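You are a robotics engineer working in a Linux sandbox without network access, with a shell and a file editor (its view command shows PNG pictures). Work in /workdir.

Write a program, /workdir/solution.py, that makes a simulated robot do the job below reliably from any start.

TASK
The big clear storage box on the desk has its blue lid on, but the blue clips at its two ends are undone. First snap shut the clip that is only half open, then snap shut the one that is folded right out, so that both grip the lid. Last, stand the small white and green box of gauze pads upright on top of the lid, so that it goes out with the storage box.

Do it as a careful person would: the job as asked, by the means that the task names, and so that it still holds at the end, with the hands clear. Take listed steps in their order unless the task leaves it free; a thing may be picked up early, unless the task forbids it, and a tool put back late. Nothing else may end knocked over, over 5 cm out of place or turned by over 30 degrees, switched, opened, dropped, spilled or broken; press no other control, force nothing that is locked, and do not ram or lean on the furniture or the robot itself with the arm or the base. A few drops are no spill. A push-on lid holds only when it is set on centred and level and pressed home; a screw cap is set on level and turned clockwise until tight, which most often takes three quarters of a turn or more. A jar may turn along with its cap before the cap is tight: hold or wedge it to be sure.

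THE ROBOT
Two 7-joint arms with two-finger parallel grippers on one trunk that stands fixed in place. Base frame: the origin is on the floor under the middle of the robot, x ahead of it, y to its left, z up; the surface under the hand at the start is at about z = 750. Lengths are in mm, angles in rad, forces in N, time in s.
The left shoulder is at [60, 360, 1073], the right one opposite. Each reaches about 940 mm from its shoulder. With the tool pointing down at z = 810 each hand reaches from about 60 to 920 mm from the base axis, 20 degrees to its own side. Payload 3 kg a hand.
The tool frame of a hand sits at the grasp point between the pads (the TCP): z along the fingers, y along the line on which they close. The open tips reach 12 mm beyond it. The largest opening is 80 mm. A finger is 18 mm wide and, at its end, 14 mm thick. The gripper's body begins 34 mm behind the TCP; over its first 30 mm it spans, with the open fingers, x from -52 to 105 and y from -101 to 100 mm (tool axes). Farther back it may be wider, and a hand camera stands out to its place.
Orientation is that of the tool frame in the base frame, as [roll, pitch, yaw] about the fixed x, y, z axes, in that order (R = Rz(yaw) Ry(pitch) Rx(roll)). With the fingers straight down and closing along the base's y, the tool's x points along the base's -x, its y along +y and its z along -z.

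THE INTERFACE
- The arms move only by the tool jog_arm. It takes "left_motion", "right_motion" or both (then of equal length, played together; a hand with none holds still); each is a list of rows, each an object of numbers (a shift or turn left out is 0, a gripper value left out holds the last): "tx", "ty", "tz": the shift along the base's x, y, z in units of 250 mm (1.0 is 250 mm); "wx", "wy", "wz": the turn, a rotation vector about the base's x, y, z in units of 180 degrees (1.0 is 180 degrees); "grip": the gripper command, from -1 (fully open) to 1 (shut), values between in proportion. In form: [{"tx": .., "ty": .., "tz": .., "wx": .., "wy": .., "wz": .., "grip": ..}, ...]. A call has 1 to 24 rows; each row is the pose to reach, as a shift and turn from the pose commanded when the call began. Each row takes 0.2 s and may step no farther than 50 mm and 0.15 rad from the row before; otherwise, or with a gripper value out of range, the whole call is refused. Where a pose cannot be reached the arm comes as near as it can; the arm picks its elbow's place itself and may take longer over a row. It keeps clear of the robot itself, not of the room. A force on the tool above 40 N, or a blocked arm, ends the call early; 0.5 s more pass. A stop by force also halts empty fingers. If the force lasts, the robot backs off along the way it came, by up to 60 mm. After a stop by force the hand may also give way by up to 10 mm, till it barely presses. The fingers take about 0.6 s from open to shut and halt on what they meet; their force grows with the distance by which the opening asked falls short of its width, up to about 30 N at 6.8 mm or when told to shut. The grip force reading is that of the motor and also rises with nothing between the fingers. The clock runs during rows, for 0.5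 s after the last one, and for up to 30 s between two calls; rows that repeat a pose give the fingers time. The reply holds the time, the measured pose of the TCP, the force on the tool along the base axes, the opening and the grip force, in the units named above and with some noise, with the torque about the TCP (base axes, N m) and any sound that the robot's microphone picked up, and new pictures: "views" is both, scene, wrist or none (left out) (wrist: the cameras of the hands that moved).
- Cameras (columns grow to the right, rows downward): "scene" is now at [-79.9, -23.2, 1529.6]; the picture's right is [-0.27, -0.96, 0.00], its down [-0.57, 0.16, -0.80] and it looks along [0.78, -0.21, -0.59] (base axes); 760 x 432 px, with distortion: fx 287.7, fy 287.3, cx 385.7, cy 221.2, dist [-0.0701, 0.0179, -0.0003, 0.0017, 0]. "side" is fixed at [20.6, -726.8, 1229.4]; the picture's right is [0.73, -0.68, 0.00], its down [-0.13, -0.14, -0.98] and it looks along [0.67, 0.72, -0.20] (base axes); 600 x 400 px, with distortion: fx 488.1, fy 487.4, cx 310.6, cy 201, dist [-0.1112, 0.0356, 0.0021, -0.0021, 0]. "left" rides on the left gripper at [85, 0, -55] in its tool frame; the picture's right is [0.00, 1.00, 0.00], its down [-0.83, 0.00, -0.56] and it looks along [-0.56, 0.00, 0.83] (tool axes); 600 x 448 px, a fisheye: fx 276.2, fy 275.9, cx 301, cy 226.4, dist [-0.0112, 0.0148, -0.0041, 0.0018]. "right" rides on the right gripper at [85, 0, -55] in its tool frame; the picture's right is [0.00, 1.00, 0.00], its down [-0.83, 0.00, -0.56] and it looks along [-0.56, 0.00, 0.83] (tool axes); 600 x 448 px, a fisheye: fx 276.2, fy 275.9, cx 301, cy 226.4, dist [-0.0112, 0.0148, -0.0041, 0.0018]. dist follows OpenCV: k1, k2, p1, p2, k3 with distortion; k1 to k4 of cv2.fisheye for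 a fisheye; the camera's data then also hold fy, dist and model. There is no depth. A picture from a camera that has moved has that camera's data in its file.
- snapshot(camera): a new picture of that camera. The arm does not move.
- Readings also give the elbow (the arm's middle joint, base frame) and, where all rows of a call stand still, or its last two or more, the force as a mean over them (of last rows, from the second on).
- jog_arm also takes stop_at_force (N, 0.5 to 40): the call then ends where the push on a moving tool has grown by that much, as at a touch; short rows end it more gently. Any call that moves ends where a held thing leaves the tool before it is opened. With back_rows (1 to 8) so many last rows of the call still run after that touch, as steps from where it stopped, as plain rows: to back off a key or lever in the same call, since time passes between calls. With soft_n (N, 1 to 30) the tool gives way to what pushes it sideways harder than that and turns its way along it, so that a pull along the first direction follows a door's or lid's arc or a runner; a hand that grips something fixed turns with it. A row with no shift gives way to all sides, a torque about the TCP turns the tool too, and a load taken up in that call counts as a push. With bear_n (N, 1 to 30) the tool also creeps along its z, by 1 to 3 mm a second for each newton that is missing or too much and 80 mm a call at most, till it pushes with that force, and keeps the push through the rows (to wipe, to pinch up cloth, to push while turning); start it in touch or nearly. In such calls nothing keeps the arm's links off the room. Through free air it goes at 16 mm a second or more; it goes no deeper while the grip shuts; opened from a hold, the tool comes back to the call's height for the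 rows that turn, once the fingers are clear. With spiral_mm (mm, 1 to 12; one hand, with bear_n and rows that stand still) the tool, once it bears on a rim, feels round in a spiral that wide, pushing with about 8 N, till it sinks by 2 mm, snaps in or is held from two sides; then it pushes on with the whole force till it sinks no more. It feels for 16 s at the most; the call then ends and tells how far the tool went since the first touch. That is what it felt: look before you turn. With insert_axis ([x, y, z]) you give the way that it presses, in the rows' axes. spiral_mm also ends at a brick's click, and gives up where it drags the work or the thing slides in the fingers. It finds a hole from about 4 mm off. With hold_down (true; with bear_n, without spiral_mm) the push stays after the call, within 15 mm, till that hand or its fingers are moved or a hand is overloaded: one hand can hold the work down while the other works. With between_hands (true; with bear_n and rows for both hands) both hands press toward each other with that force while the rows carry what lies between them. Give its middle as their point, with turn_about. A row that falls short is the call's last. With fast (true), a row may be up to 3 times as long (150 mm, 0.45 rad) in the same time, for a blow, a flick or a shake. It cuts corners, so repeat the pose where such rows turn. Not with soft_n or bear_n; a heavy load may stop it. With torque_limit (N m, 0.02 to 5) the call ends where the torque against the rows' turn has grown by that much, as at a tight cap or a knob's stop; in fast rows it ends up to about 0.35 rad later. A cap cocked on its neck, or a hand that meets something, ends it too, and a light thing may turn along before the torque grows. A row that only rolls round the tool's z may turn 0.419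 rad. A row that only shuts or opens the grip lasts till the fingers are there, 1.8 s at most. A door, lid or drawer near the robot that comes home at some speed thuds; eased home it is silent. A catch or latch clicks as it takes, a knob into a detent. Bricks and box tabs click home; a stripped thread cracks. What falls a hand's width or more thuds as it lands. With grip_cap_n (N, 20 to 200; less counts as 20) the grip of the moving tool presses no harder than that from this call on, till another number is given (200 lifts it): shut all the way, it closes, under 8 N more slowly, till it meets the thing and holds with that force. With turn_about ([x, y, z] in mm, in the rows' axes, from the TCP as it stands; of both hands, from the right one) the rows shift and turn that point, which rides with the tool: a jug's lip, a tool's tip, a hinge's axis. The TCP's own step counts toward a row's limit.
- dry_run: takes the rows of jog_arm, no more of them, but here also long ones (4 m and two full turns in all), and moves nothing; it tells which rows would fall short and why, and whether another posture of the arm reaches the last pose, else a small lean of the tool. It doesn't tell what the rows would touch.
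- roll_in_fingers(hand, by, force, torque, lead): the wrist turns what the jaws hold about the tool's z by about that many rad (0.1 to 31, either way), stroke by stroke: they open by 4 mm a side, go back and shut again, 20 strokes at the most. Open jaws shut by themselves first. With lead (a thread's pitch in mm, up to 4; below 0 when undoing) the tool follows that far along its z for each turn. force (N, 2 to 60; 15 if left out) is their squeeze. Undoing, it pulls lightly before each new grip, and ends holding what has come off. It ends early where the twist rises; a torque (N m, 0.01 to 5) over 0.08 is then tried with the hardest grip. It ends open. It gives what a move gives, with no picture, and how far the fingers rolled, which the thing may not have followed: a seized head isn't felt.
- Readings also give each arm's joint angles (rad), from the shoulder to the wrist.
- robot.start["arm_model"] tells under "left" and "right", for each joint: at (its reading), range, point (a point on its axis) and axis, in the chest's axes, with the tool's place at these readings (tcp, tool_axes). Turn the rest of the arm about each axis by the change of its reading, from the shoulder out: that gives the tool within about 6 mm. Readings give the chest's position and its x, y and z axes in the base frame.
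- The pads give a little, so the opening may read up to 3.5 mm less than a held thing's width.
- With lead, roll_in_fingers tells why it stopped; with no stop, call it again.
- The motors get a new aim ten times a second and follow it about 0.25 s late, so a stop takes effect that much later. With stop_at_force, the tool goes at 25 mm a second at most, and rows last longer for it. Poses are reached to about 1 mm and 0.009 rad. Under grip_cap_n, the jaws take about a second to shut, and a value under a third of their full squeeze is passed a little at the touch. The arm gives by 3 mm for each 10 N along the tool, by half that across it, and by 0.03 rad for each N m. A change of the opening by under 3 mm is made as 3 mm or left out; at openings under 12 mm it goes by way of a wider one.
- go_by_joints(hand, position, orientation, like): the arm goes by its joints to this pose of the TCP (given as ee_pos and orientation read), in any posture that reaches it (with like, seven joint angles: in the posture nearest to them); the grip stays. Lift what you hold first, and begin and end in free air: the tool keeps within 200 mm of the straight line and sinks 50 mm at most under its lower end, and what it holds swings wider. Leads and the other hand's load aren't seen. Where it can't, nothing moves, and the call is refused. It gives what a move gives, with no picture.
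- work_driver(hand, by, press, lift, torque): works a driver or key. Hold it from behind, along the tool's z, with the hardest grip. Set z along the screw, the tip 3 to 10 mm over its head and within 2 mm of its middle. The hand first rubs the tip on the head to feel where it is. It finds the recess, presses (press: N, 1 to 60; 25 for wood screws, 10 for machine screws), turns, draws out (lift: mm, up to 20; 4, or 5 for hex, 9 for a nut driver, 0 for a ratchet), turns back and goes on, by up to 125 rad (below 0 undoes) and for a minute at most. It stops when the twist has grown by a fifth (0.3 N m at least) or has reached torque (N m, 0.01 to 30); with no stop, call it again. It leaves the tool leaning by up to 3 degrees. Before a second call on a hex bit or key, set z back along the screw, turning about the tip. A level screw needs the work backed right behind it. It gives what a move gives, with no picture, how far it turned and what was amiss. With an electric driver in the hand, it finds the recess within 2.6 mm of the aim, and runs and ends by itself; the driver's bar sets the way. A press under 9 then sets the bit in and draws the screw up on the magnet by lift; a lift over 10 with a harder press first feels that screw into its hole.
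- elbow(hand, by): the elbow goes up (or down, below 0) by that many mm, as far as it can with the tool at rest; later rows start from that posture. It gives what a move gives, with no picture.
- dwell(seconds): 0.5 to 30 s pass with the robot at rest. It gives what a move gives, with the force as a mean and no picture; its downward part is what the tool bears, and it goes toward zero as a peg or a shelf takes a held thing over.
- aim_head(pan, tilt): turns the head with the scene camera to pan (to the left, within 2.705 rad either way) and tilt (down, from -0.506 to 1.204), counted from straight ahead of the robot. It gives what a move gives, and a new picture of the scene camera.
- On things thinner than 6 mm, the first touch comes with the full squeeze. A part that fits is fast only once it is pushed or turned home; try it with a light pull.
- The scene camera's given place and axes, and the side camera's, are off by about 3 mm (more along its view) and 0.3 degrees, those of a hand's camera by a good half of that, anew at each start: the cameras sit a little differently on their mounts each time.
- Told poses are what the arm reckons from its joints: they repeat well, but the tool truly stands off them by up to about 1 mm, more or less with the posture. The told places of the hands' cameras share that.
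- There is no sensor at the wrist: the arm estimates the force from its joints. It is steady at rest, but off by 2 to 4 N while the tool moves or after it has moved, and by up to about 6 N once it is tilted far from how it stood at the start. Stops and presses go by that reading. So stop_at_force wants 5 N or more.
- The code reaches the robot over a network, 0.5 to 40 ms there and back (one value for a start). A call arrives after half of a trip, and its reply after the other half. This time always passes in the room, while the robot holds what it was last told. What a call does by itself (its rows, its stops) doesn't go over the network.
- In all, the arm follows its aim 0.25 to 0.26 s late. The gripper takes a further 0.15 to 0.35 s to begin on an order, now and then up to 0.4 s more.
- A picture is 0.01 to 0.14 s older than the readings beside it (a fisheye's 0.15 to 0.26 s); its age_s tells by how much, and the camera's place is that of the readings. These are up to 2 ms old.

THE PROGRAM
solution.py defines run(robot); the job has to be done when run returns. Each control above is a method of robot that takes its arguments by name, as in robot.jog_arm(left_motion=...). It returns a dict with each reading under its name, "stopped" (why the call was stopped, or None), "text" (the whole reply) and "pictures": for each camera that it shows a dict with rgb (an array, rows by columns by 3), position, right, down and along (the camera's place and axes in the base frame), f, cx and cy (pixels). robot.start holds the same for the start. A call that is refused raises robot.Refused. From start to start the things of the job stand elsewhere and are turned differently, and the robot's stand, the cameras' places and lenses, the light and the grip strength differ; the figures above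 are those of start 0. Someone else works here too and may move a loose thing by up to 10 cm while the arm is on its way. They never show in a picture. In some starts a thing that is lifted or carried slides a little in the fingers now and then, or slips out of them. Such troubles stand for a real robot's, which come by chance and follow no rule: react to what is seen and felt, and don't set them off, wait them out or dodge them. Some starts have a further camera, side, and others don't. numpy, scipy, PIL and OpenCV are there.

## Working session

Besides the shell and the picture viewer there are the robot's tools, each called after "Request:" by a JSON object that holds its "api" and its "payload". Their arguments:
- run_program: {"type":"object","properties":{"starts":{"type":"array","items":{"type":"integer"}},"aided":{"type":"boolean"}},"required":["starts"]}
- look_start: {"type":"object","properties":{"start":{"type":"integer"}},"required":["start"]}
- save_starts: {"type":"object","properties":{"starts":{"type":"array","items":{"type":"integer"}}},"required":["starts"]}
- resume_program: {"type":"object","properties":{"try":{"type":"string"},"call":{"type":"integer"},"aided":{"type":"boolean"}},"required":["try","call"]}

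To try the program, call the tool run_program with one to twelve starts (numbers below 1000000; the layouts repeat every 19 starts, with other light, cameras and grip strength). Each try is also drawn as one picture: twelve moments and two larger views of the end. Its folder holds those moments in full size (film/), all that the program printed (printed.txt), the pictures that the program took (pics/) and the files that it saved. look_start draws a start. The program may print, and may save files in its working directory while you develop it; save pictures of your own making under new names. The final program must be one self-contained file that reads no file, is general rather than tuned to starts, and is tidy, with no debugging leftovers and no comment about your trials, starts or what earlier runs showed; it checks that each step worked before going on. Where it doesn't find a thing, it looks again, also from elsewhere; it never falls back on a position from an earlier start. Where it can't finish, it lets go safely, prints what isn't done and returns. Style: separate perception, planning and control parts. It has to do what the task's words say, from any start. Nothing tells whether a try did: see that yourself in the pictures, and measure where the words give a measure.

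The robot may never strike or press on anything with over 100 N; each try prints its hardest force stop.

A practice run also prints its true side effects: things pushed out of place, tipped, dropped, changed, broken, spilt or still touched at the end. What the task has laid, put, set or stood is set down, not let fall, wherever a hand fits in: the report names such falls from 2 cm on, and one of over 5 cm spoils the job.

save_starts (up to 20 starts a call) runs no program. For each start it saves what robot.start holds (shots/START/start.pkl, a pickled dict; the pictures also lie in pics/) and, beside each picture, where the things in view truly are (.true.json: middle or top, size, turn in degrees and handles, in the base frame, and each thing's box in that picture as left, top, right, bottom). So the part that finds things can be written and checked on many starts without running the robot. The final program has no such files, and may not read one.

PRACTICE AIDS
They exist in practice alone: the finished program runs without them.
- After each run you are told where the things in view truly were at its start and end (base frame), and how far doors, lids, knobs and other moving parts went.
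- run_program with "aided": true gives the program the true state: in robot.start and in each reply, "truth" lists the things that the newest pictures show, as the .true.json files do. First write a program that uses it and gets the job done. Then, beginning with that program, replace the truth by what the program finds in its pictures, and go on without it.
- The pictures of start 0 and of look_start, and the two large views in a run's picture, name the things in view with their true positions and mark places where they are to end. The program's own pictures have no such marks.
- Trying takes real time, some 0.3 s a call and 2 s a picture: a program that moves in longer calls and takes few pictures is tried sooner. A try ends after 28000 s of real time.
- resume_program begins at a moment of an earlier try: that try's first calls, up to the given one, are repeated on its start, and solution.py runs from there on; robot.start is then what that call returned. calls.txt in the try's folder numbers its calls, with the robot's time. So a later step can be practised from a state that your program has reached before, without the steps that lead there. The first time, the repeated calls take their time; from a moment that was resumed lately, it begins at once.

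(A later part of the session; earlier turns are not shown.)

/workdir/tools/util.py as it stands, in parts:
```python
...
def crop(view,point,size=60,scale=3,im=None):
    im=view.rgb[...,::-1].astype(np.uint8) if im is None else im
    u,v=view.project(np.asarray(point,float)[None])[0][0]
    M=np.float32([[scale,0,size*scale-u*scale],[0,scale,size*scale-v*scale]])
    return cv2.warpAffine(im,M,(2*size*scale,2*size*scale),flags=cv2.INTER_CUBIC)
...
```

View /workdir/ends_025.png

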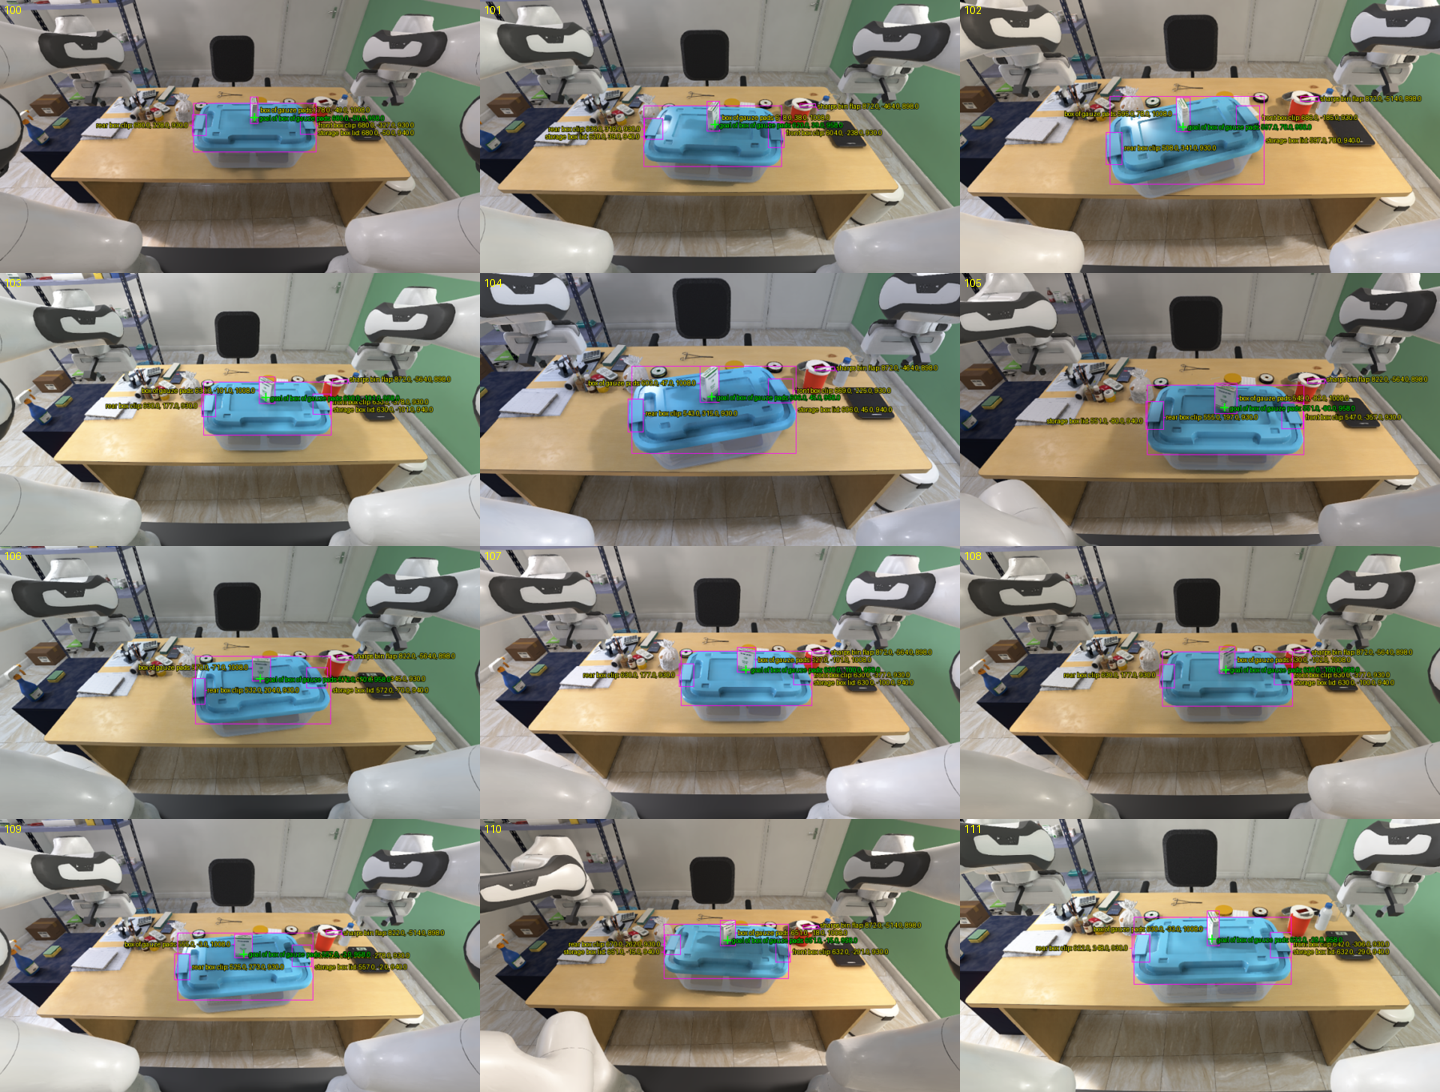

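Request:
{"api": "run_program", "payload": {"starts": [112,113,114,115,116,117,118,119,120,121,122,123], "aided": false}}

```text
start 112: the program ran to its end; ended at 183 s after 107 calls; force stops 1, the hardest at 40 N; side effects: none; picture: runs/032_start112/film.png
truly, at the start (base frame, mm): rear box clip middle [507.0, 165.0, 927.0], turned to 42.0 degrees (shut 0.0, open 80.0); front box clip middle [562.0, -437.0, 913.0], turned to 80.0 degrees (shut 0.0, open 80.0); box of gauze pads middle [540.0, 450.0, 802.0], turned 144.0 degrees; storage box lid middle [534.0, -130.0, 940.0], turned -175.0 degrees; storage box middle [534.0, -130.0, 837.0], turned -175.0 degrees
truly, at the end (base frame, mm): rear box clip middle [509.0, 146.0, 930.0], turned to -0.0 degrees (shut 0.0, open 80.0); front box clip middle [560.0, -406.0, 930.0], turned to -0.0 degrees (shut 0.0, open 80.0); box of gauze pads middle [534.0, -130.0, 1008.0], turned 143.0 degrees; storage box lid middle [534.0, -130.0, 940.0], turned -175.0 degrees; sharps bin flap middle [822.0, -564.0, 898.0], turned to 150.0 degrees (shut 0.0, open 150.0); folded hand towel middle [543.0, -230.0, 782.0], turned -175.0 degrees
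truly, parts that move: rear box clip turns from 0 (shut) to 80 (open) degrees: 42 at the start, 0 to 42 on the way, -0 at the end; front box clip turns from 0 (shut) to 80 (open) degrees: 80 at the start, -0 to 80 on the way, -0 at the end; sharps bin flap turns from 0 (shut) to 150 (open) degrees: 150 at the start, 150 to 150 on the way, 150 at the end; kitchen scale tare button slides from 0 (shut) to 2 (open) mm: -0 at the start, -0 to -0 on the way, -0 at the end
Done: both clips are shut and the gauze box stands on the lid.

start 113: the program ran to its end; ended at 126 s after 81 calls; force stops 1, the hardest at 40 N; side effects: none; picture: runs/032_start113/film.png
truly, at the start (base frame, mm): rear box clip middle [680.0, 247.0, 927.0], turned to 42.0 degrees (shut 0.0, open 80.0); front box clip middle [680.0, -358.0, 913.0], turned to 80.0 degrees (shut 0.0, open 80.0); box of gauze pads middle [526.0, 453.0, 802.0], turned 84.0 degrees; storage box lid middle [680.0, -50.0, 940.0], turned -180.0 degrees
truly, at the end (base frame, mm): rear box clip middle [680.0, 227.0, 930.0], turned to -0.0 degrees (shut 0.0, open 80.0); front box clip middle [680.0, -327.0, 930.0], turned to -0.0 degrees (shut 0.0, open 80.0); box of gauze pads middle [679.0, -48.0, 1008.0], turned 84.0 degrees; storage box lid middle [680.0, -50.0, 940.0], turned -180.0 degrees
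truly, parts that move: rear box clip turns from 0 (shut) to 80 (open) degrees: 42 at the start, -0 to 42 on the way, -0 at the end; front box clip turns from 0 (shut) to 80 (open) degrees: 80 at the start, 0 to 80 on the way, -0 at the end; sharps bin flap turns from 0 (shut) to 150 (open) degrees: 150 at the start, 150 to 150 on the way, 150 at the end; kitchen scale tare button slides from 0 (shut) to 2 (open) mm: -0 at the start, -0 to -0 on the way, -0 at the end
Done: both clips are shut and the gauze box stands on the lid.

start 114: the program ran to its end; ended at 151 s after 88 calls; force stops 0; side effects: none; picture: runs/032_start114/film.png
truly, at the start (base frame, mm): rear box clip middle [630.0, 197.0, 927.0], turned to 42.0 degrees (shut 0.0, open 80.0); front box clip middle [630.0, -408.0, 913.0], turned to 80.0 degrees (shut 0.0, open 80.0); box of gauze pads middle [445.0, 339.0, 802.0], turned -40.0 degrees; storage box lid middle [630.0, -100.0, 940.0], turned -180.0 degrees; storage box middle [630.0, -100.0, 837.0], turned -180.0 degrees; folded hand towel middle [630.0, -200.0, 782.0], turned 180.0 degrees
truly, at the end (base frame, mm): rear box clip middle [630.0, 177.0, 930.0], turned to -0.0 degrees (shut 0.0, open 80.0); front box clip middle [630.0, -377.0, 930.0], turned to -0.0 degrees (shut 0.0, open 80.0); box of gauze pads middle [628.0, -101.0, 1008.0], turned -43.0 degrees; storage box lid middle [630.0, -100.0, 940.0], turned -180.0 degrees; sharps bin flap middle [872.0, -564.0, 898.0], turned to 150.0 degrees (shut 0.0, open 150.0)
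truly, parts that move: rear box clip turns from 0 (shut) to 80 (open) degrees: 42 at the start, 0 to 42 on the way, -0 at the end; front box clip turns from 0 (shut) to 80 (open) degrees: 80 at the start, -0 to 80 on the way, -0 at the end; sharps bin flap turns from 0 (shut) to 150 (open) degrees: 150 at the start, 150 to 150 on the way, 150 at the end; kitchen scale tare button slides from 0 (shut) to 2 (open) mm: -0 at the start, -0 to -0 on the way, -0 at the end
Done: both clips are shut and the gauze box stands on the lid.

start 115: the program ran to its end; ended at 117 s after 77 calls; force stops 1, the hardest at 40 N; side effects: none; picture: runs/032_start115/film.png
truly, at the start (base frame, mm): rear box clip middle [630.0, 197.0, 927.0], turned to 42.0 degrees (shut 0.0, open 80.0); front box clip middle [630.0, -408.0, 913.0], turned to 80.0 degrees (shut 0.0, open 80.0); box of gauze pads middle [592.0, 453.0, 802.0], turned 6.0 degrees; storage box lid middle [630.0, -100.0, 940.0], turned -180.0 degrees
truly, at the end (base frame, mm): rear box clip middle [630.0, 177.0, 930.0], turned to -0.0 degrees (shut 0.0, open 80.0); front box clip middle [630.0, -377.0, 930.0], turned to -0.0 degrees (shut 0.0, open 80.0); box of gauze pads middle [629.0, -100.0, 1008.0], turned 6.0 degrees; storage box lid middle [630.0, -100.0, 940.0], turned 180.0 degrees; sharps bin flap middle [872.0, -564.0, 898.0], turned to 150.0 degrees (shut 0.0, open 150.0)
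truly, parts that move: rear box clip turns from 0 (shut) to 80 (open) degrees: 42 at the start, -0 to 42 on the way, -0 at the end; front box clip turns from 0 (shut) to 80 (open) degrees: 80 at the start, -0 to 80 on the way, -0 at the end; sharps bin flap turns from 0 (shut) to 150 (open) degrees: 150 at the start, 150 to 150 on the way, 150 at the end; kitchen scale tare button slides from 0 (shut) to 2 (open) mm: -0 at the start, -0 to -0 on the way, -0 at the end; sticky roll turns from 0 (shut) to 360 (open) degrees: -0 at the start, -0 to -0 on the way, -0 at the end
Done: both clips are shut and the gauze box stands on the lid.

start 116: the program ran to its end; ended at 245 s after 128 calls; force stops 0; side effects: none; picture: runs/032_start116/film.png
truly, at the start (base frame, mm): rear box clip middle [630.0, 297.0, 927.0], turned to 42.0 degrees (shut 0.0, open 80.0); front box clip middle [630.0, -308.0, 913.0], turned to 80.0 degrees (shut 0.0, open 80.0); box of gauze pads middle [595.0, 579.0, 802.0], turned 160.0 degrees; storage box lid middle [630.0, 0.0, 940.0], turned -180.0 degrees; storage box middle [630.0, 0.0, 837.0], turned -180.0 degrees; folded hand towel middle [630.0, -100.0, 782.0], turned 180.0 degrees
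truly, at the end (base frame, mm): rear box clip middle [630.0, 277.0, 930.0], turned to -0.0 degrees (shut 0.0, open 80.0); front box clip middle [630.0, -277.0, 930.0], turned to -0.0 degrees (shut 0.0, open 80.0); box of gauze pads middle [628.0, 3.0, 1008.0], turned -52.0 degrees; storage box lid middle [630.0, 0.0, 940.0], turned 180.0 degrees; sharps bin flap middle [872.0, -464.0, 898.0], turned to 150.0 degrees (shut 0.0, open 150.0)
truly, parts that move: rear box clip turns from 0 (shut) to 80 (open) degrees: 42 at the start, 0 to 42 on the way, -0 at the end; front box clip turns from 0 (shut) to 80 (open) degrees: 80 at the start, -0 to 80 on the way, -0 at the end; sharps bin flap turns from 0 (shut) to 150 (open) degrees: 150 at the start, 150 to 150 on the way, 150 at the end; kitchen scale tare button slides from 0 (shut) to 2 (open) mm: -0 at the start, -0 to -0 on the way, -0 at the end; sticky roll turns from 0 (shut) to 360 (open) degrees: -0 at the start, -0 to -0 on the way, -0 at the end
Done: both clips are shut and the gauze box stands on the lid.

start 117: the program ran to its end; ended at 114 s after 70 calls; force stops 0; side effects: none; picture: runs/032_start117/film.png
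truly, at the start (base frame, mm): rear box clip middle [529.0, 334.0, 927.0], turned to 42.0 degrees (shut 0.0, open 80.0); front box clip middle [603.0, -266.0, 913.0], turned to 80.0 degrees (shut 0.0, open 80.0); box of gauze pads middle [528.0, 503.0, 802.0], turned -64.0 degrees; storage box lid middle [565.0, 40.0, 940.0], turned -173.0 degrees
truly, at the end (base frame, mm): rear box clip middle [531.0, 315.0, 930.0], turned to -0.0 degrees (shut 0.0, open 80.0); front box clip middle [599.0, -235.0, 930.0], turned to -0.0 degrees (shut 0.0, open 80.0); box of gauze pads middle [567.0, 41.0, 1008.0], turned -64.0 degrees; storage box lid middle [565.0, 40.0, 940.0], turned -173.0 degrees; sharps bin flap middle [872.0, -514.0, 898.0], turned to 150.0 degrees (shut 0.0, open 150.0)
truly, parts that move: rear box clip turns from 0 (shut) to 80 (open) degrees: 42 at the start, -0 to 42 on the way, -0 at the end; front box clip turns from 0 (shut) to 80 (open) degrees: 80 at the start, -0 to 80 on the way, -0 at the end; sharps bin flap turns from 0 (shut) to 150 (open) degrees: 150 at the start, 150 to 150 on the way, 150 at the end
Done: both clips are shut and the gauze box stands on the lid.

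start 118: the program ran to its end; ended at 146 s after 92 calls; force stops 1, the hardest at 40 N; side effects: none; picture: runs/032_start118/film.png
truly, at the start (base frame, mm): rear box clip middle [630.0, 247.0, 927.0], turned to 42.0 degrees (shut 0.0, open 80.0); front box clip middle [630.0, -358.0, 913.0], turned to 80.0 degrees (shut 0.0, open 80.0); box of gauze pads middle [562.0, 448.0, 802.0], turned -161.0 degrees; storage box lid middle [630.0, -50.0, 940.0], turned -180.0 degrees; folded hand towel middle [630.0, -150.0, 782.0], turned 180.0 degrees; storage box middle [630.0, -50.0, 837.0], turned -180.0 degrees
truly, at the end (base frame, mm): rear box clip middle [630.0, 229.0, 930.0], turned to -0.0 degrees (shut 0.0, open 80.0); front box clip middle [630.0, -325.0, 930.0], turned to -0.0 degrees (shut 0.0, open 80.0); box of gauze pads middle [628.0, -46.0, 1008.0], turned -162.0 degrees; storage box lid middle [630.0, -48.0, 940.0], turned -180.0 degrees; sharps bin flap middle [872.0, -514.0, 898.0], turned to 150.0 degrees (shut 0.0, open 150.0)
truly, parts that move: rear box clip turns from 0 (shut) to 80 (open) degrees: 42 at the start, -0 to 42 on the way, -0 at the end; front box clip turns from 0 (shut) to 80 (open) degrees: 80 at the start, 0 to 80 on the way, -0 at the end; sharps bin flap turns from 0 (shut) to 150 (open) degrees: 150 at the start, 150 to 150 on the way, 150 at the end; kitchen scale tare button slides from 0 (shut) to 2 (open) mm: -0 at the start, -0 to -0 on the way, -0 at the end
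Done: both clips are shut and the gauze box stands on the lid.

start 119: the program ran to its end; ended at 109 s after 69 calls; force stops 0; side effects: none; picture: runs/032_start119/film.png
truly, at the start (base frame, mm): rear box clip middle [680.0, 247.0, 927.0], turned to 42.0 degrees (shut 0.0, open 80.0); front box clip middle [680.0, -358.0, 913.0], turned to 80.0 degrees (shut 0.0, open 80.0); box of gauze pads middle [603.0, 505.0, 802.0], turned 3.0 degrees; storage box lid middle [680.0, -50.0, 940.0], turned -180.0 degrees
truly, at the end (base frame, mm): rear box clip middle [680.0, 227.0, 930.0], turned to -0.0 degrees (shut 0.0, open 80.0); front box clip middle [680.0, -327.0, 930.0], turned to -0.0 degrees (shut 0.0, open 80.0); box of gauze pads middle [677.0, -49.0, 1008.0], turned 4.0 degrees; storage box lid middle [680.0, -50.0, 940.0], turned 180.0 degrees
truly, parts that move: rear box clip turns from 0 (shut) to 80 (open) degrees: 42 at the start, 0 to 42 on the way, -0 at the end; front box clip turns from 0 (shut) to 80 (open) degrees: 80 at the start, -0 to 80 on the way, -0 at the end; sharps bin flap turns from 0 (shut) to 150 (open) degrees: 150 at the start, 150 to 150 on the way, 150 at the end; kitchen scale tare button slides from 0 (shut) to 2 (open) mm: -0 at the start, -0 to -0 on the way, -0 at the end
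Done: both clips are shut and the gauze box stands on the lid.

start 120: the program ran to its end; ended at 113 s after 74 calls; force stops 0; side effects: none; picture: runs/032_start120/film.png
truly, at the start (base frame, mm): rear box clip middle [637.0, 335.0, 927.0], turned to 42.0 degrees (shut 0.0, open 80.0); front box clip middle [602.0, -269.0, 913.0], turned to 80.0 degrees (shut 0.0, open 80.0); box of gauze pads middle [568.0, 455.0, 802.0], turned -20.0 degrees; storage box lid middle [620.0, 39.0, 940.0], turned 177.0 degrees; storage box middle [620.0, 39.0, 837.0], turned 177.0 degrees; folded hand towel middle [614.0, -61.0, 782.0], turned 177.0 degrees
truly, at the end (base frame, mm): rear box clip middle [636.0, 316.0, 930.0], turned to -0.0 degrees (shut 0.0, open 80.0); front box clip middle [604.0, -238.0, 930.0], turned to -0.0 degrees (shut 0.0, open 80.0); box of gauze pads middle [620.0, 39.0, 1008.0], turned -21.0 degrees; storage box lid middle [620.0, 39.0, 940.0], turned 177.0 degrees; sharps bin flap middle [872.0, -464.0, 898.0], turned to 150.0 degrees (shut 0.0, open 150.0)
truly, parts that move: rear box clip turns from 0 (shut) to 80 (open) degrees: 42 at the start, -0 to 42 on the way, -0 at the end; front box clip turns from 0 (shut) to 80 (open) degrees: 80 at the start, -0 to 80 on the way, -0 at the end; sharps bin flap turns from 0 (shut) to 150 (open) degrees: 150 at the start, 150 to 150 on the way, 150 at the end
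Done: both clips are shut and the gauze box stands on the lid.

start 121: the program ran to its end; ended at 116 s after 73 calls; force stops 1, the hardest at 40 N; side effects: none; picture: runs/032_start121/film.png
truly, at the start (base frame, mm): rear box clip middle [502.0, 359.0, 927.0], turned to 42.0 degrees (shut 0.0, open 80.0); front box clip middle [696.0, -214.0, 913.0], turned to 80.0 degrees (shut 0.0, open 80.0); box of gauze pads middle [529.0, 615.0, 802.0], turned 21.0 degrees; storage box lid middle [597.0, 78.0, 940.0], turned -161.0 degrees; storage box middle [597.0, 78.0, 837.0], turned -161.0 degrees; folded hand towel middle [629.0, -17.0, 782.0], turned -161.0 degrees
truly, at the end (base frame, mm): rear box clip middle [508.0, 341.0, 930.0], turned to -0.0 degrees (shut 0.0, open 80.0); front box clip middle [686.0, -185.0, 930.0], turned to -0.0 degrees (shut 0.0, open 80.0); box of gauze pads middle [595.0, 79.0, 1008.0], turned 21.0 degrees; storage box lid middle [597.0, 78.0, 940.0], turned -161.0 degrees; sharps bin flap middle [872.0, -514.0, 898.0], turned to 150.0 degrees (shut 0.0, open 150.0)
truly, parts that move: rear box clip turns from 0 (shut) to 80 (open) degrees: 42 at the start, -0 to 42 on the way, -0 at the end; front box clip turns from 0 (shut) to 80 (open) degrees: 80 at the start, 0 to 80 on the way, -0 at the end; sharps bin flap turns from 0 (shut) to 150 (open) degrees: 150 at the start, 150 to 150 on the way, 150 at the end; sticky roll turns from 0 (shut) to 360 (open) degrees: -0 at the start, -0 to -0 on the way, -0 at the end
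Done: both clips are shut and the gauze box stands on the lid.

start 122: the program ran to its end; ended at 121 s after 73 calls; force stops 1, the hardest at 40 N; side effects: none; picture: runs/032_start122/film.png
truly, at the start (base frame, mm): rear box clip middle [630.0, 197.0, 927.0], turned to 42.0 degrees (shut 0.0, open 80.0); front box clip middle [630.0, -408.0, 913.0], turned to 80.0 degrees (shut 0.0, open 80.0); box of gauze pads middle [611.0, 427.0, 802.0], turned 44.0 degrees; storage box lid middle [630.0, -100.0, 940.0], turned -180.0 degrees
truly, at the end (base frame, mm): rear box clip middle [630.0, 178.0, 930.0], turned to -0.0 degrees (shut 0.0, open 80.0); front box clip middle [630.0, -377.0, 930.0], turned to -0.0 degrees (shut 0.0, open 80.0); box of gauze pads middle [631.0, -102.0, 1008.0], turned 45.0 degrees; storage box lid middle [630.0, -100.0, 940.0], turned -180.0 degrees; sharps bin flap middle [872.0, -564.0, 898.0], turned to 150.0 degrees (shut 0.0, open 150.0)
truly, parts that move: rear box clip turns from 0 (shut) to 80 (open) degrees: 42 at the start, -0 to 42 on the way, -0 at the end; front box clip turns from 0 (shut) to 80 (open) degrees: 80 at the start, 0 to 80 on the way, -0 at the end; sharps bin flap turns from 0 (shut) to 150 (open) degrees: 150 at the start, 150 to 150 on the way, 150 at the end; kitchen scale tare button slides from 0 (shut) to 2 (open) mm: -0 at the start, -0 to -0 on the way, -0 at the end; sticky roll turns from 0 (shut) to 360 (open) degrees: -0 at the start, -0 to -0 on the way, -0 at the end
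Done: both clips are shut and the gauze box stands on the lid.

start 123: the program ran to its end; ended at 156 s after 95 calls; force stops 1, the hardest at 40 N; side effects: none; picture: runs/032_start123/film.png
truly, at the start (base frame, mm): rear box clip middle [539.0, 334.0, 927.0], turned to 42.0 degrees (shut 0.0, open 80.0); front box clip middle [676.0, -255.0, 913.0], turned to 80.0 degrees (shut 0.0, open 80.0); box of gauze pads middle [612.0, 624.0, 802.0], turned -30.0 degrees; storage box lid middle [606.0, 45.0, 940.0], turned -167.0 degrees; folded hand towel middle [583.0, 143.0, 782.0], turned -167.0 degrees; storage box middle [606.0, 45.0, 837.0], turned -167.0 degrees; folded hand towel middle [629.0, -52.0, 782.0], turned -167.0 degrees
truly, at the end (base frame, mm): rear box clip middle [543.0, 316.0, 930.0], turned to -0.0 degrees (shut 0.0, open 80.0); front box clip middle [669.0, -224.0, 930.0], turned to -0.0 degrees (shut 0.0, open 80.0); box of gauze pads middle [604.0, 45.0, 1008.0], turned -28.0 degrees; storage box lid middle [606.0, 46.0, 940.0], turned -167.0 degrees; sharps bin flap middle [872.0, -464.0, 898.0], turned to 150.0 degrees (shut 0.0, open 150.0)
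truly, parts that move: rear box clip turns from 0 (shut) to 80 (open) degrees: 42 at the start, -0 to 42 on the way, -0 at the end; front box clip turns from 0 (shut) to 80 (open) degrees: 80 at the start, 0 to 80 on the way, -0 at the end; sharps bin flap turns from 0 (shut) to 150 (open) degrees: 150 at the start, 150 to 150 on the way, 150 at the end; sticky roll turns from 0 (shut) to 360 (open) degrees: -0 at the start, -0 to -0 on the way, -0 at the end
Done: both clips are shut and the gauze box stands on the lid.
```

```bash
cd /workdir && md5sum solution.py runs/032_start112/solution.py && for s in $(seq 112 123); do echo -n "$s: grasp plans "; awk '$4=="dry_run"{if(prev!="dry_run")n++} {prev=$4} END{print n}' runs/032_start$s/calls.txt; done
for s in 112 114 116 118 123; do echo "== $s"; awk 'NR>=48{d=$2-p; printf "%s:%s(%.1f) ", $1, substr($4,1,4), d} {p=$2}' runs/032_start$s/calls.txt | fold -w 200; echo; done
python - <<'EOF'
from PIL import Image, ImageDraw
ims=[]
for s in range(112,124):
    im=Image.open(f'runs/032_start{s}/film.png').convert('RGB').crop((0,618,640,982)).resize((480,273))
    ImageDraw.Draw(im).text((4,4),str(s),fill=(255,255,0)); ims.append(im)
W=Image.new('RGB',(480*3,273*4))
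for i,im in enumerate(ims): W.paste(im,(480*(i%3),273*(i//3)))
W.save('ends_032.png')
W=Image.new('RGB',(1280,400*5))
for i,s in enumerate((112,114,116,118,123)):
    im=Image.open(f'runs/032_start{s}/film.png').convert('RGB').crop((0,200,1280,600))
    ImageDraw.Draw(im).text((100,4),str(s),fill=(255,255,0)); W.paste(im,(0,400*i))
W.save('regrasps_032.png')
EOF
```

```text
e3dd7ec56f1aad04be289df377f4dd6c  solution.py
e3dd7ec56f1aad04be289df377f4dd6c  runs/032_start112/solution.py
112: grasp plans 3
113: grasp plans 1
114: grasp plans 2
115: grasp plans 1
116: grasp plans 4
117: grasp plans 1
118: grasp plans 2
119: grasp plans 1
120: grasp plans 1
121: grasp plans 1
122: grasp plans 1
123: grasp plans 2
== 112
48:snap(0.0) 49:jog_(8.4) 50:jog_(1.5) 51:dwel(1.0) 52:snap(0.1) 53:jog_(2.5) 54:dwel(1.0) 55:snap(0.1) 56:dry_(9.8) 57:jog_(2.3) 58:jog_(1.2) 59:dwel(1.0) 60:snap(0.0) 61:jog_(4.5) 62:jog_(2.5) 63:jo
g_(1.5) 64:jog_(1.5) 65:jog_(1.5) 66:jog_(2.6) 67:dwel(1.0) 68:snap(0.0) 69:jog_(1.9) 70:dwel(1.1) 71:snap(0.0) 72:dry_(9.8) 73:jog_(2.3) 74:jog_(1.2) 75:dwel(1.0) 76:snap(0.0) 77:jog_(4.4) 78:jog_(2.
4) 79:jog_(1.7) 80:jog_(1.8) 81:jog_(1.5) 82:jog_(2.1) 83:dwel(1.1) 84:snap(0.0) 85:jog_(1.8) 86:dwel(1.0) 87:snap(0.0) 88:dry_(8.9) 89:jog_(2.3) 90:jog_(1.2) 91:dwel(1.0) 92:snap(0.0) 93:jog_(4.4) 94
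:jog_(2.6) 95:jog_(4.1) 96:jog_(3.9) 97:jog_(3.4) 98:jog_(0.9) 99:jog_(1.6) 100:jog_(2.5) 101:dwel(1.1) 102:snap(0.0) 103:jog_(1.7) 104:dwel(1.1) 105:snap(0.0) 106:jog_(12.4) 107:jog_(1.1) 
== 114
48:dwel(1.1) 49:snap(0.0) 50:jog_(1.8) 51:dwel(1.1) 52:snap(0.0) 53:dry_(9.3) 54:jog_(2.3) 55:jog_(1.2) 56:dwel(1.0) 57:snap(0.0) 58:jog_(4.4) 59:jog_(2.7) 60:jog_(3.7) 61:jog_(3.6) 62:jog_(1.9) 63:jo
g_(1.5) 64:jog_(2.5) 65:dwel(1.0) 66:snap(0.0) 67:jog_(1.8) 68:dwel(1.0) 69:snap(0.0) 70:dry_(10.8) 71:jog_(3.6) 72:jog_(0.9) 73:dwel(1.0) 74:snap(0.0) 75:jog_(4.4) 76:jog_(2.9) 77:jog_(2.3) 78:jog_(3
.4) 79:jog_(1.3) 80:jog_(1.5) 81:jog_(2.8) 82:dwel(1.0) 83:snap(0.0) 84:jog_(1.7) 85:dwel(1.0) 86:snap(0.0) 87:jog_(12.5) 88:jog_(1.1) 
== 116
48:dwel(1.0) 49:snap(0.1) 50:jog_(1.9) 51:dwel(1.0) 52:snap(0.0) 53:dry_(9.7) 54:jog_(1.8) 55:jog_(1.3) 56:dwel(1.0) 57:snap(0.0) 58:jog_(4.4) 59:jog_(2.4) 60:jog_(1.6) 61:jog_(1.5) 62:jog_(1.5) 63:jo
g_(2.1) 64:dwel(1.1) 65:snap(0.0) 66:jog_(1.9) 67:dwel(1.1) 68:snap(0.0) 69:dry_(10.3) 70:jog_(2.2) 71:jog_(1.2) 72:dwel(1.0) 73:snap(0.0) 74:jog_(4.4) 75:jog_(2.6) 76:jog_(4.1) 77:jog_(1.8) 78:jog_(1
.6) 79:jog_(1.5) 80:jog_(2.5) 81:dwel(1.0) 82:snap(0.1) 83:jog_(1.9) 84:dwel(1.0) 85:snap(0.0) 86:jog_(11.7) 87:dwel(1.1) 88:snap(0.0) 89:jog_(2.9) 90:dwel(1.1) 91:snap(0.0) 92:dry_(9.3) 93:jog_(2.9) 
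94:jog_(1.4) 95:dwel(1.0) 96:snap(0.0) 97:jog_(4.5) 98:jog_(2.5) 99:jog_(4.2) 100:jog_(1.4) 101:jog_(1.6) 102:jog_(2.3) 103:dwel(1.1) 104:snap(0.0) 105:jog_(2.5) 106:dwel(1.0) 107:snap(0.1) 108:dry_(1
0.0) 109:jog_(2.5) 110:jog_(1.7) 111:dwel(1.1) 112:snap(0.0) 113:jog_(4.4) 114:jog_(2.6) 115:jog_(4.7) 116:jog_(4.4) 117:jog_(4.1) 118:jog_(1.5) 119:jog_(1.5) 120:jog_(3.3) 121:jog_(3.2) 122:dwel(1.0)
 123:snap(0.0) 124:jog_(2.0) 125:dwel(1.0) 126:snap(0.0) 127:jog_(11.5) 128:jog_(1.2) 
== 118
48:snap(0.1) 49:jog_(7.2) 50:jog_(1.3) 51:dwel(1.0) 52:snap(0.0) 53:jog_(1.7) 54:dwel(1.1) 55:snap(0.0) 56:dry_(9.1) 57:jog_(1.7) 58:jog_(1.1) 59:dwel(1.0) 60:snap(0.1) 61:jog_(4.3) 62:jog_(2.2) 63:jo
g_(1.3) 64:jog_(1.4) 65:jog_(1.5) 66:jog_(2.1) 67:dwel(1.0) 68:snap(0.0) 69:jog_(1.9) 70:dwel(1.0) 71:snap(0.0) 72:dry_(9.3) 73:jog_(1.7) 74:jog_(1.1) 75:dwel(1.0) 76:snap(0.0) 77:jog_(4.4) 78:jog_(2.
3) 79:jog_(3.8) 80:jog_(3.7) 81:jog_(2.7) 82:jog_(1.6) 83:jog_(1.4) 84:jog_(1.5) 85:jog_(2.3) 86:dwel(1.0) 87:snap(0.0) 88:jog_(1.7) 89:dwel(1.0) 90:snap(0.0) 91:jog_(12.0) 92:jog_(1.2) 
== 123
48:snap(0.1) 49:jog_(2.1) 50:dwel(1.0) 51:snap(0.1) 52:snap(0.0) 53:jog_(8.2) 54:jog_(2.3) 55:dwel(1.1) 56:snap(0.0) 57:jog_(1.9) 58:dwel(1.1) 59:snap(0.0) 60:dry_(11.0) 61:jog_(2.2) 62:jog_(1.1) 63:d
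wel(1.0) 64:snap(0.1) 65:jog_(4.4) 66:jog_(2.5) 67:jog_(2.2) 68:jog_(1.5) 69:jog_(1.5) 70:jog_(2.1) 71:dwel(1.1) 72:snap(0.0) 73:jog_(2.5) 74:dwel(1.1) 75:snap(0.0) 76:dry_(8.7) 77:jog_(2.9) 78:jog_(1
.2) 79:dwel(1.0) 80:snap(0.1) 81:jog_(4.4) 82:jog_(2.5) 83:jog_(4.2) 84:jog_(4.1) 85:jog_(3.3) 86:jog_(1.5) 87:jog_(1.5) 88:jog_(2.5) 89:dwel(1.1) 90:snap(0.0) 91:jog_(1.9) 92:dwel(1.1) 93:snap(0.0) 9
4:jog_(12.0) 95:jog_(1.2) 
```

View /workdir/ends_032.png

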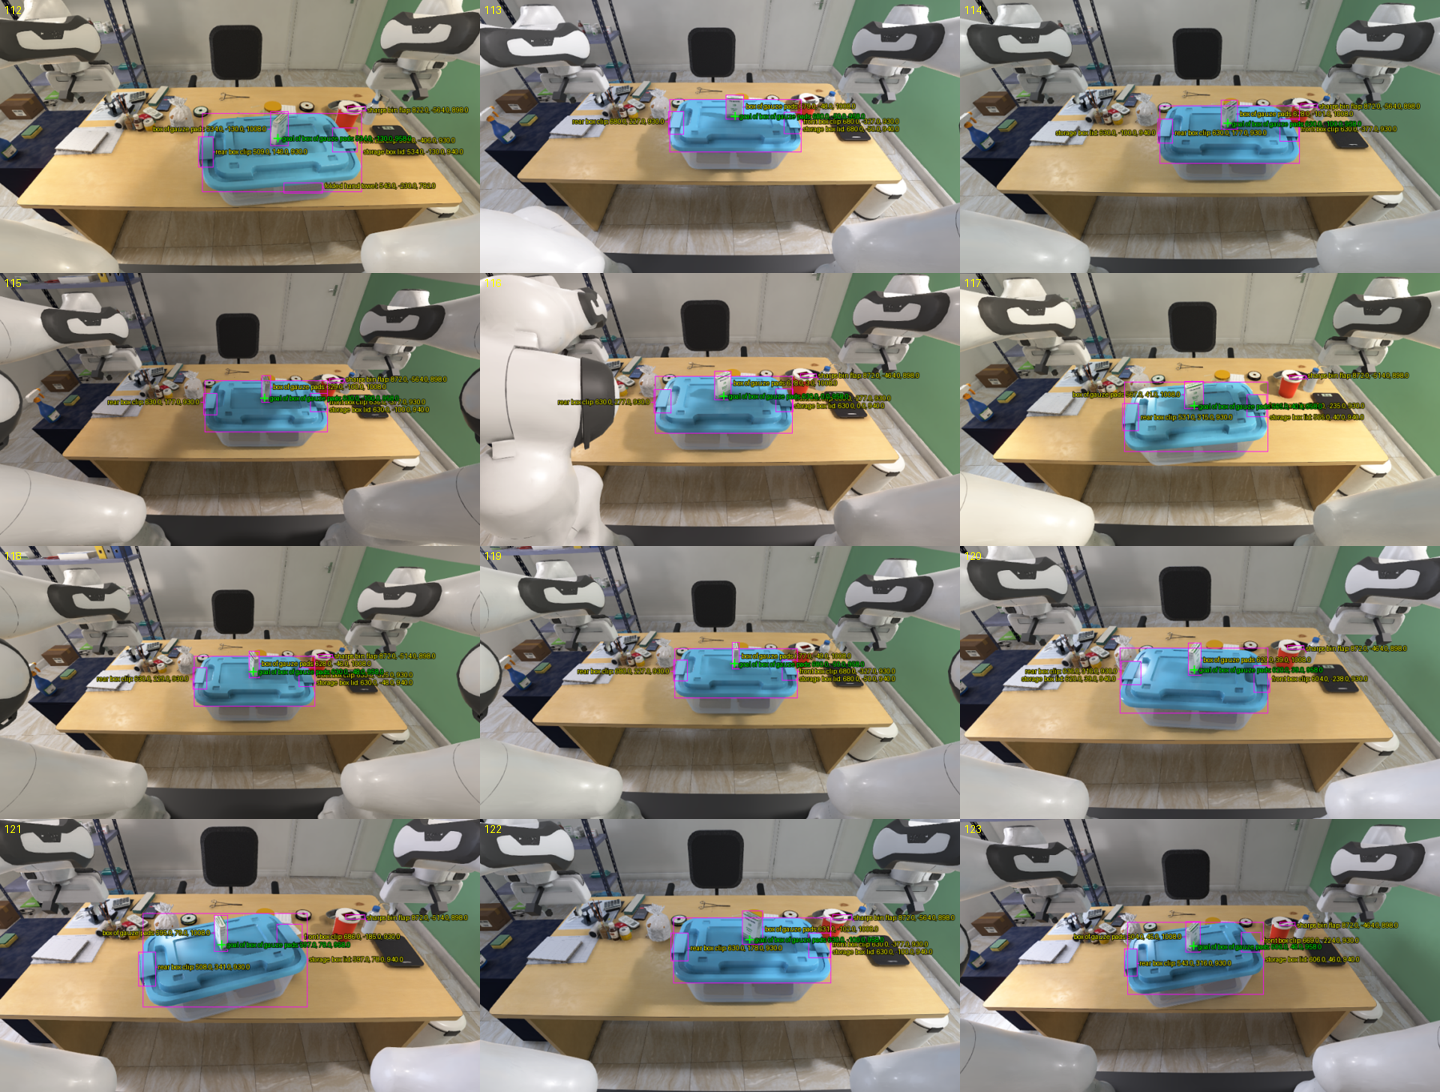

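View /workdir/regrasps_032.png

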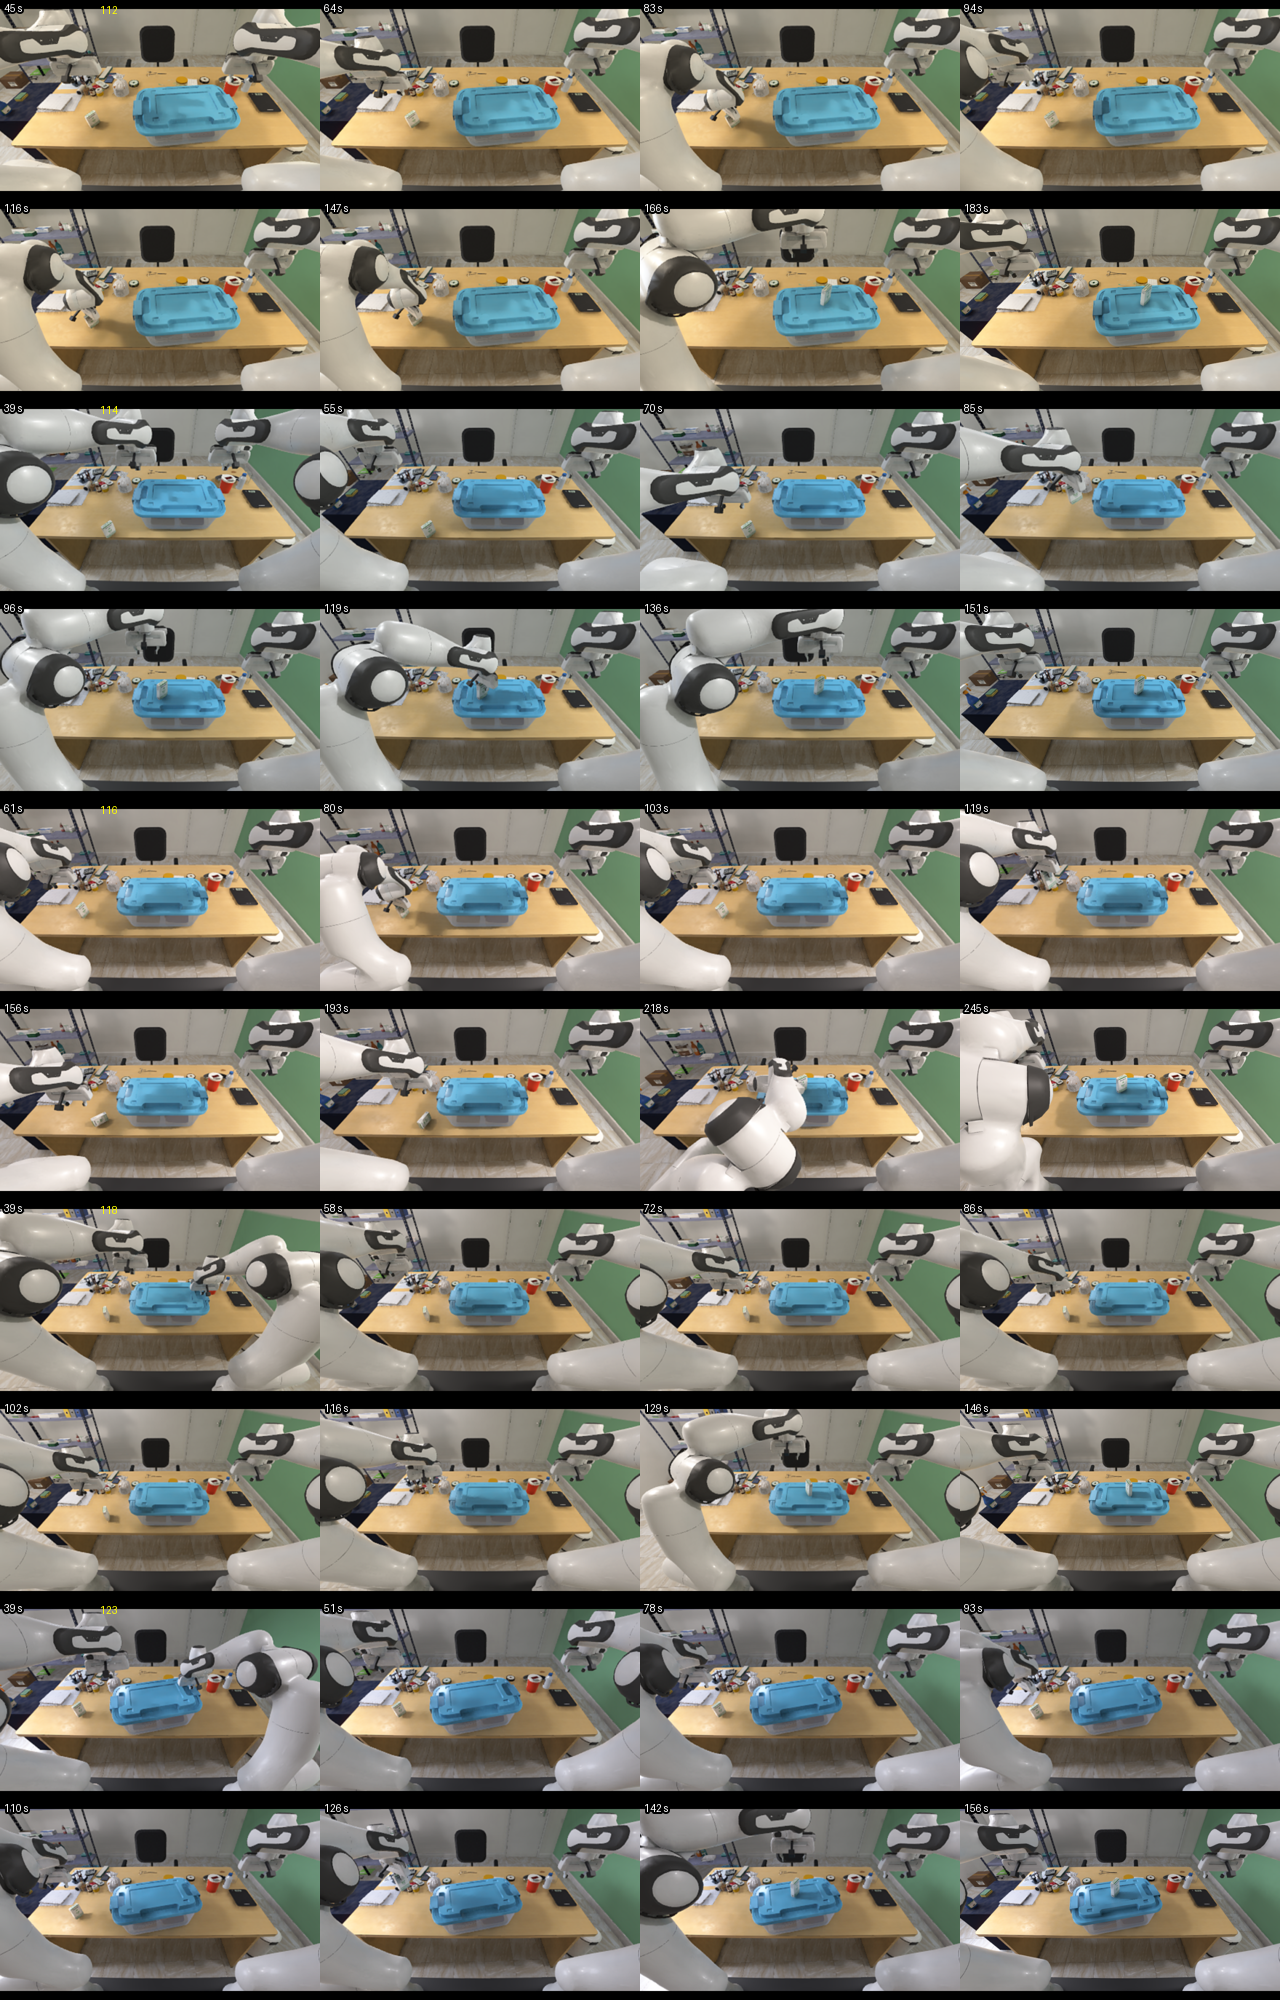

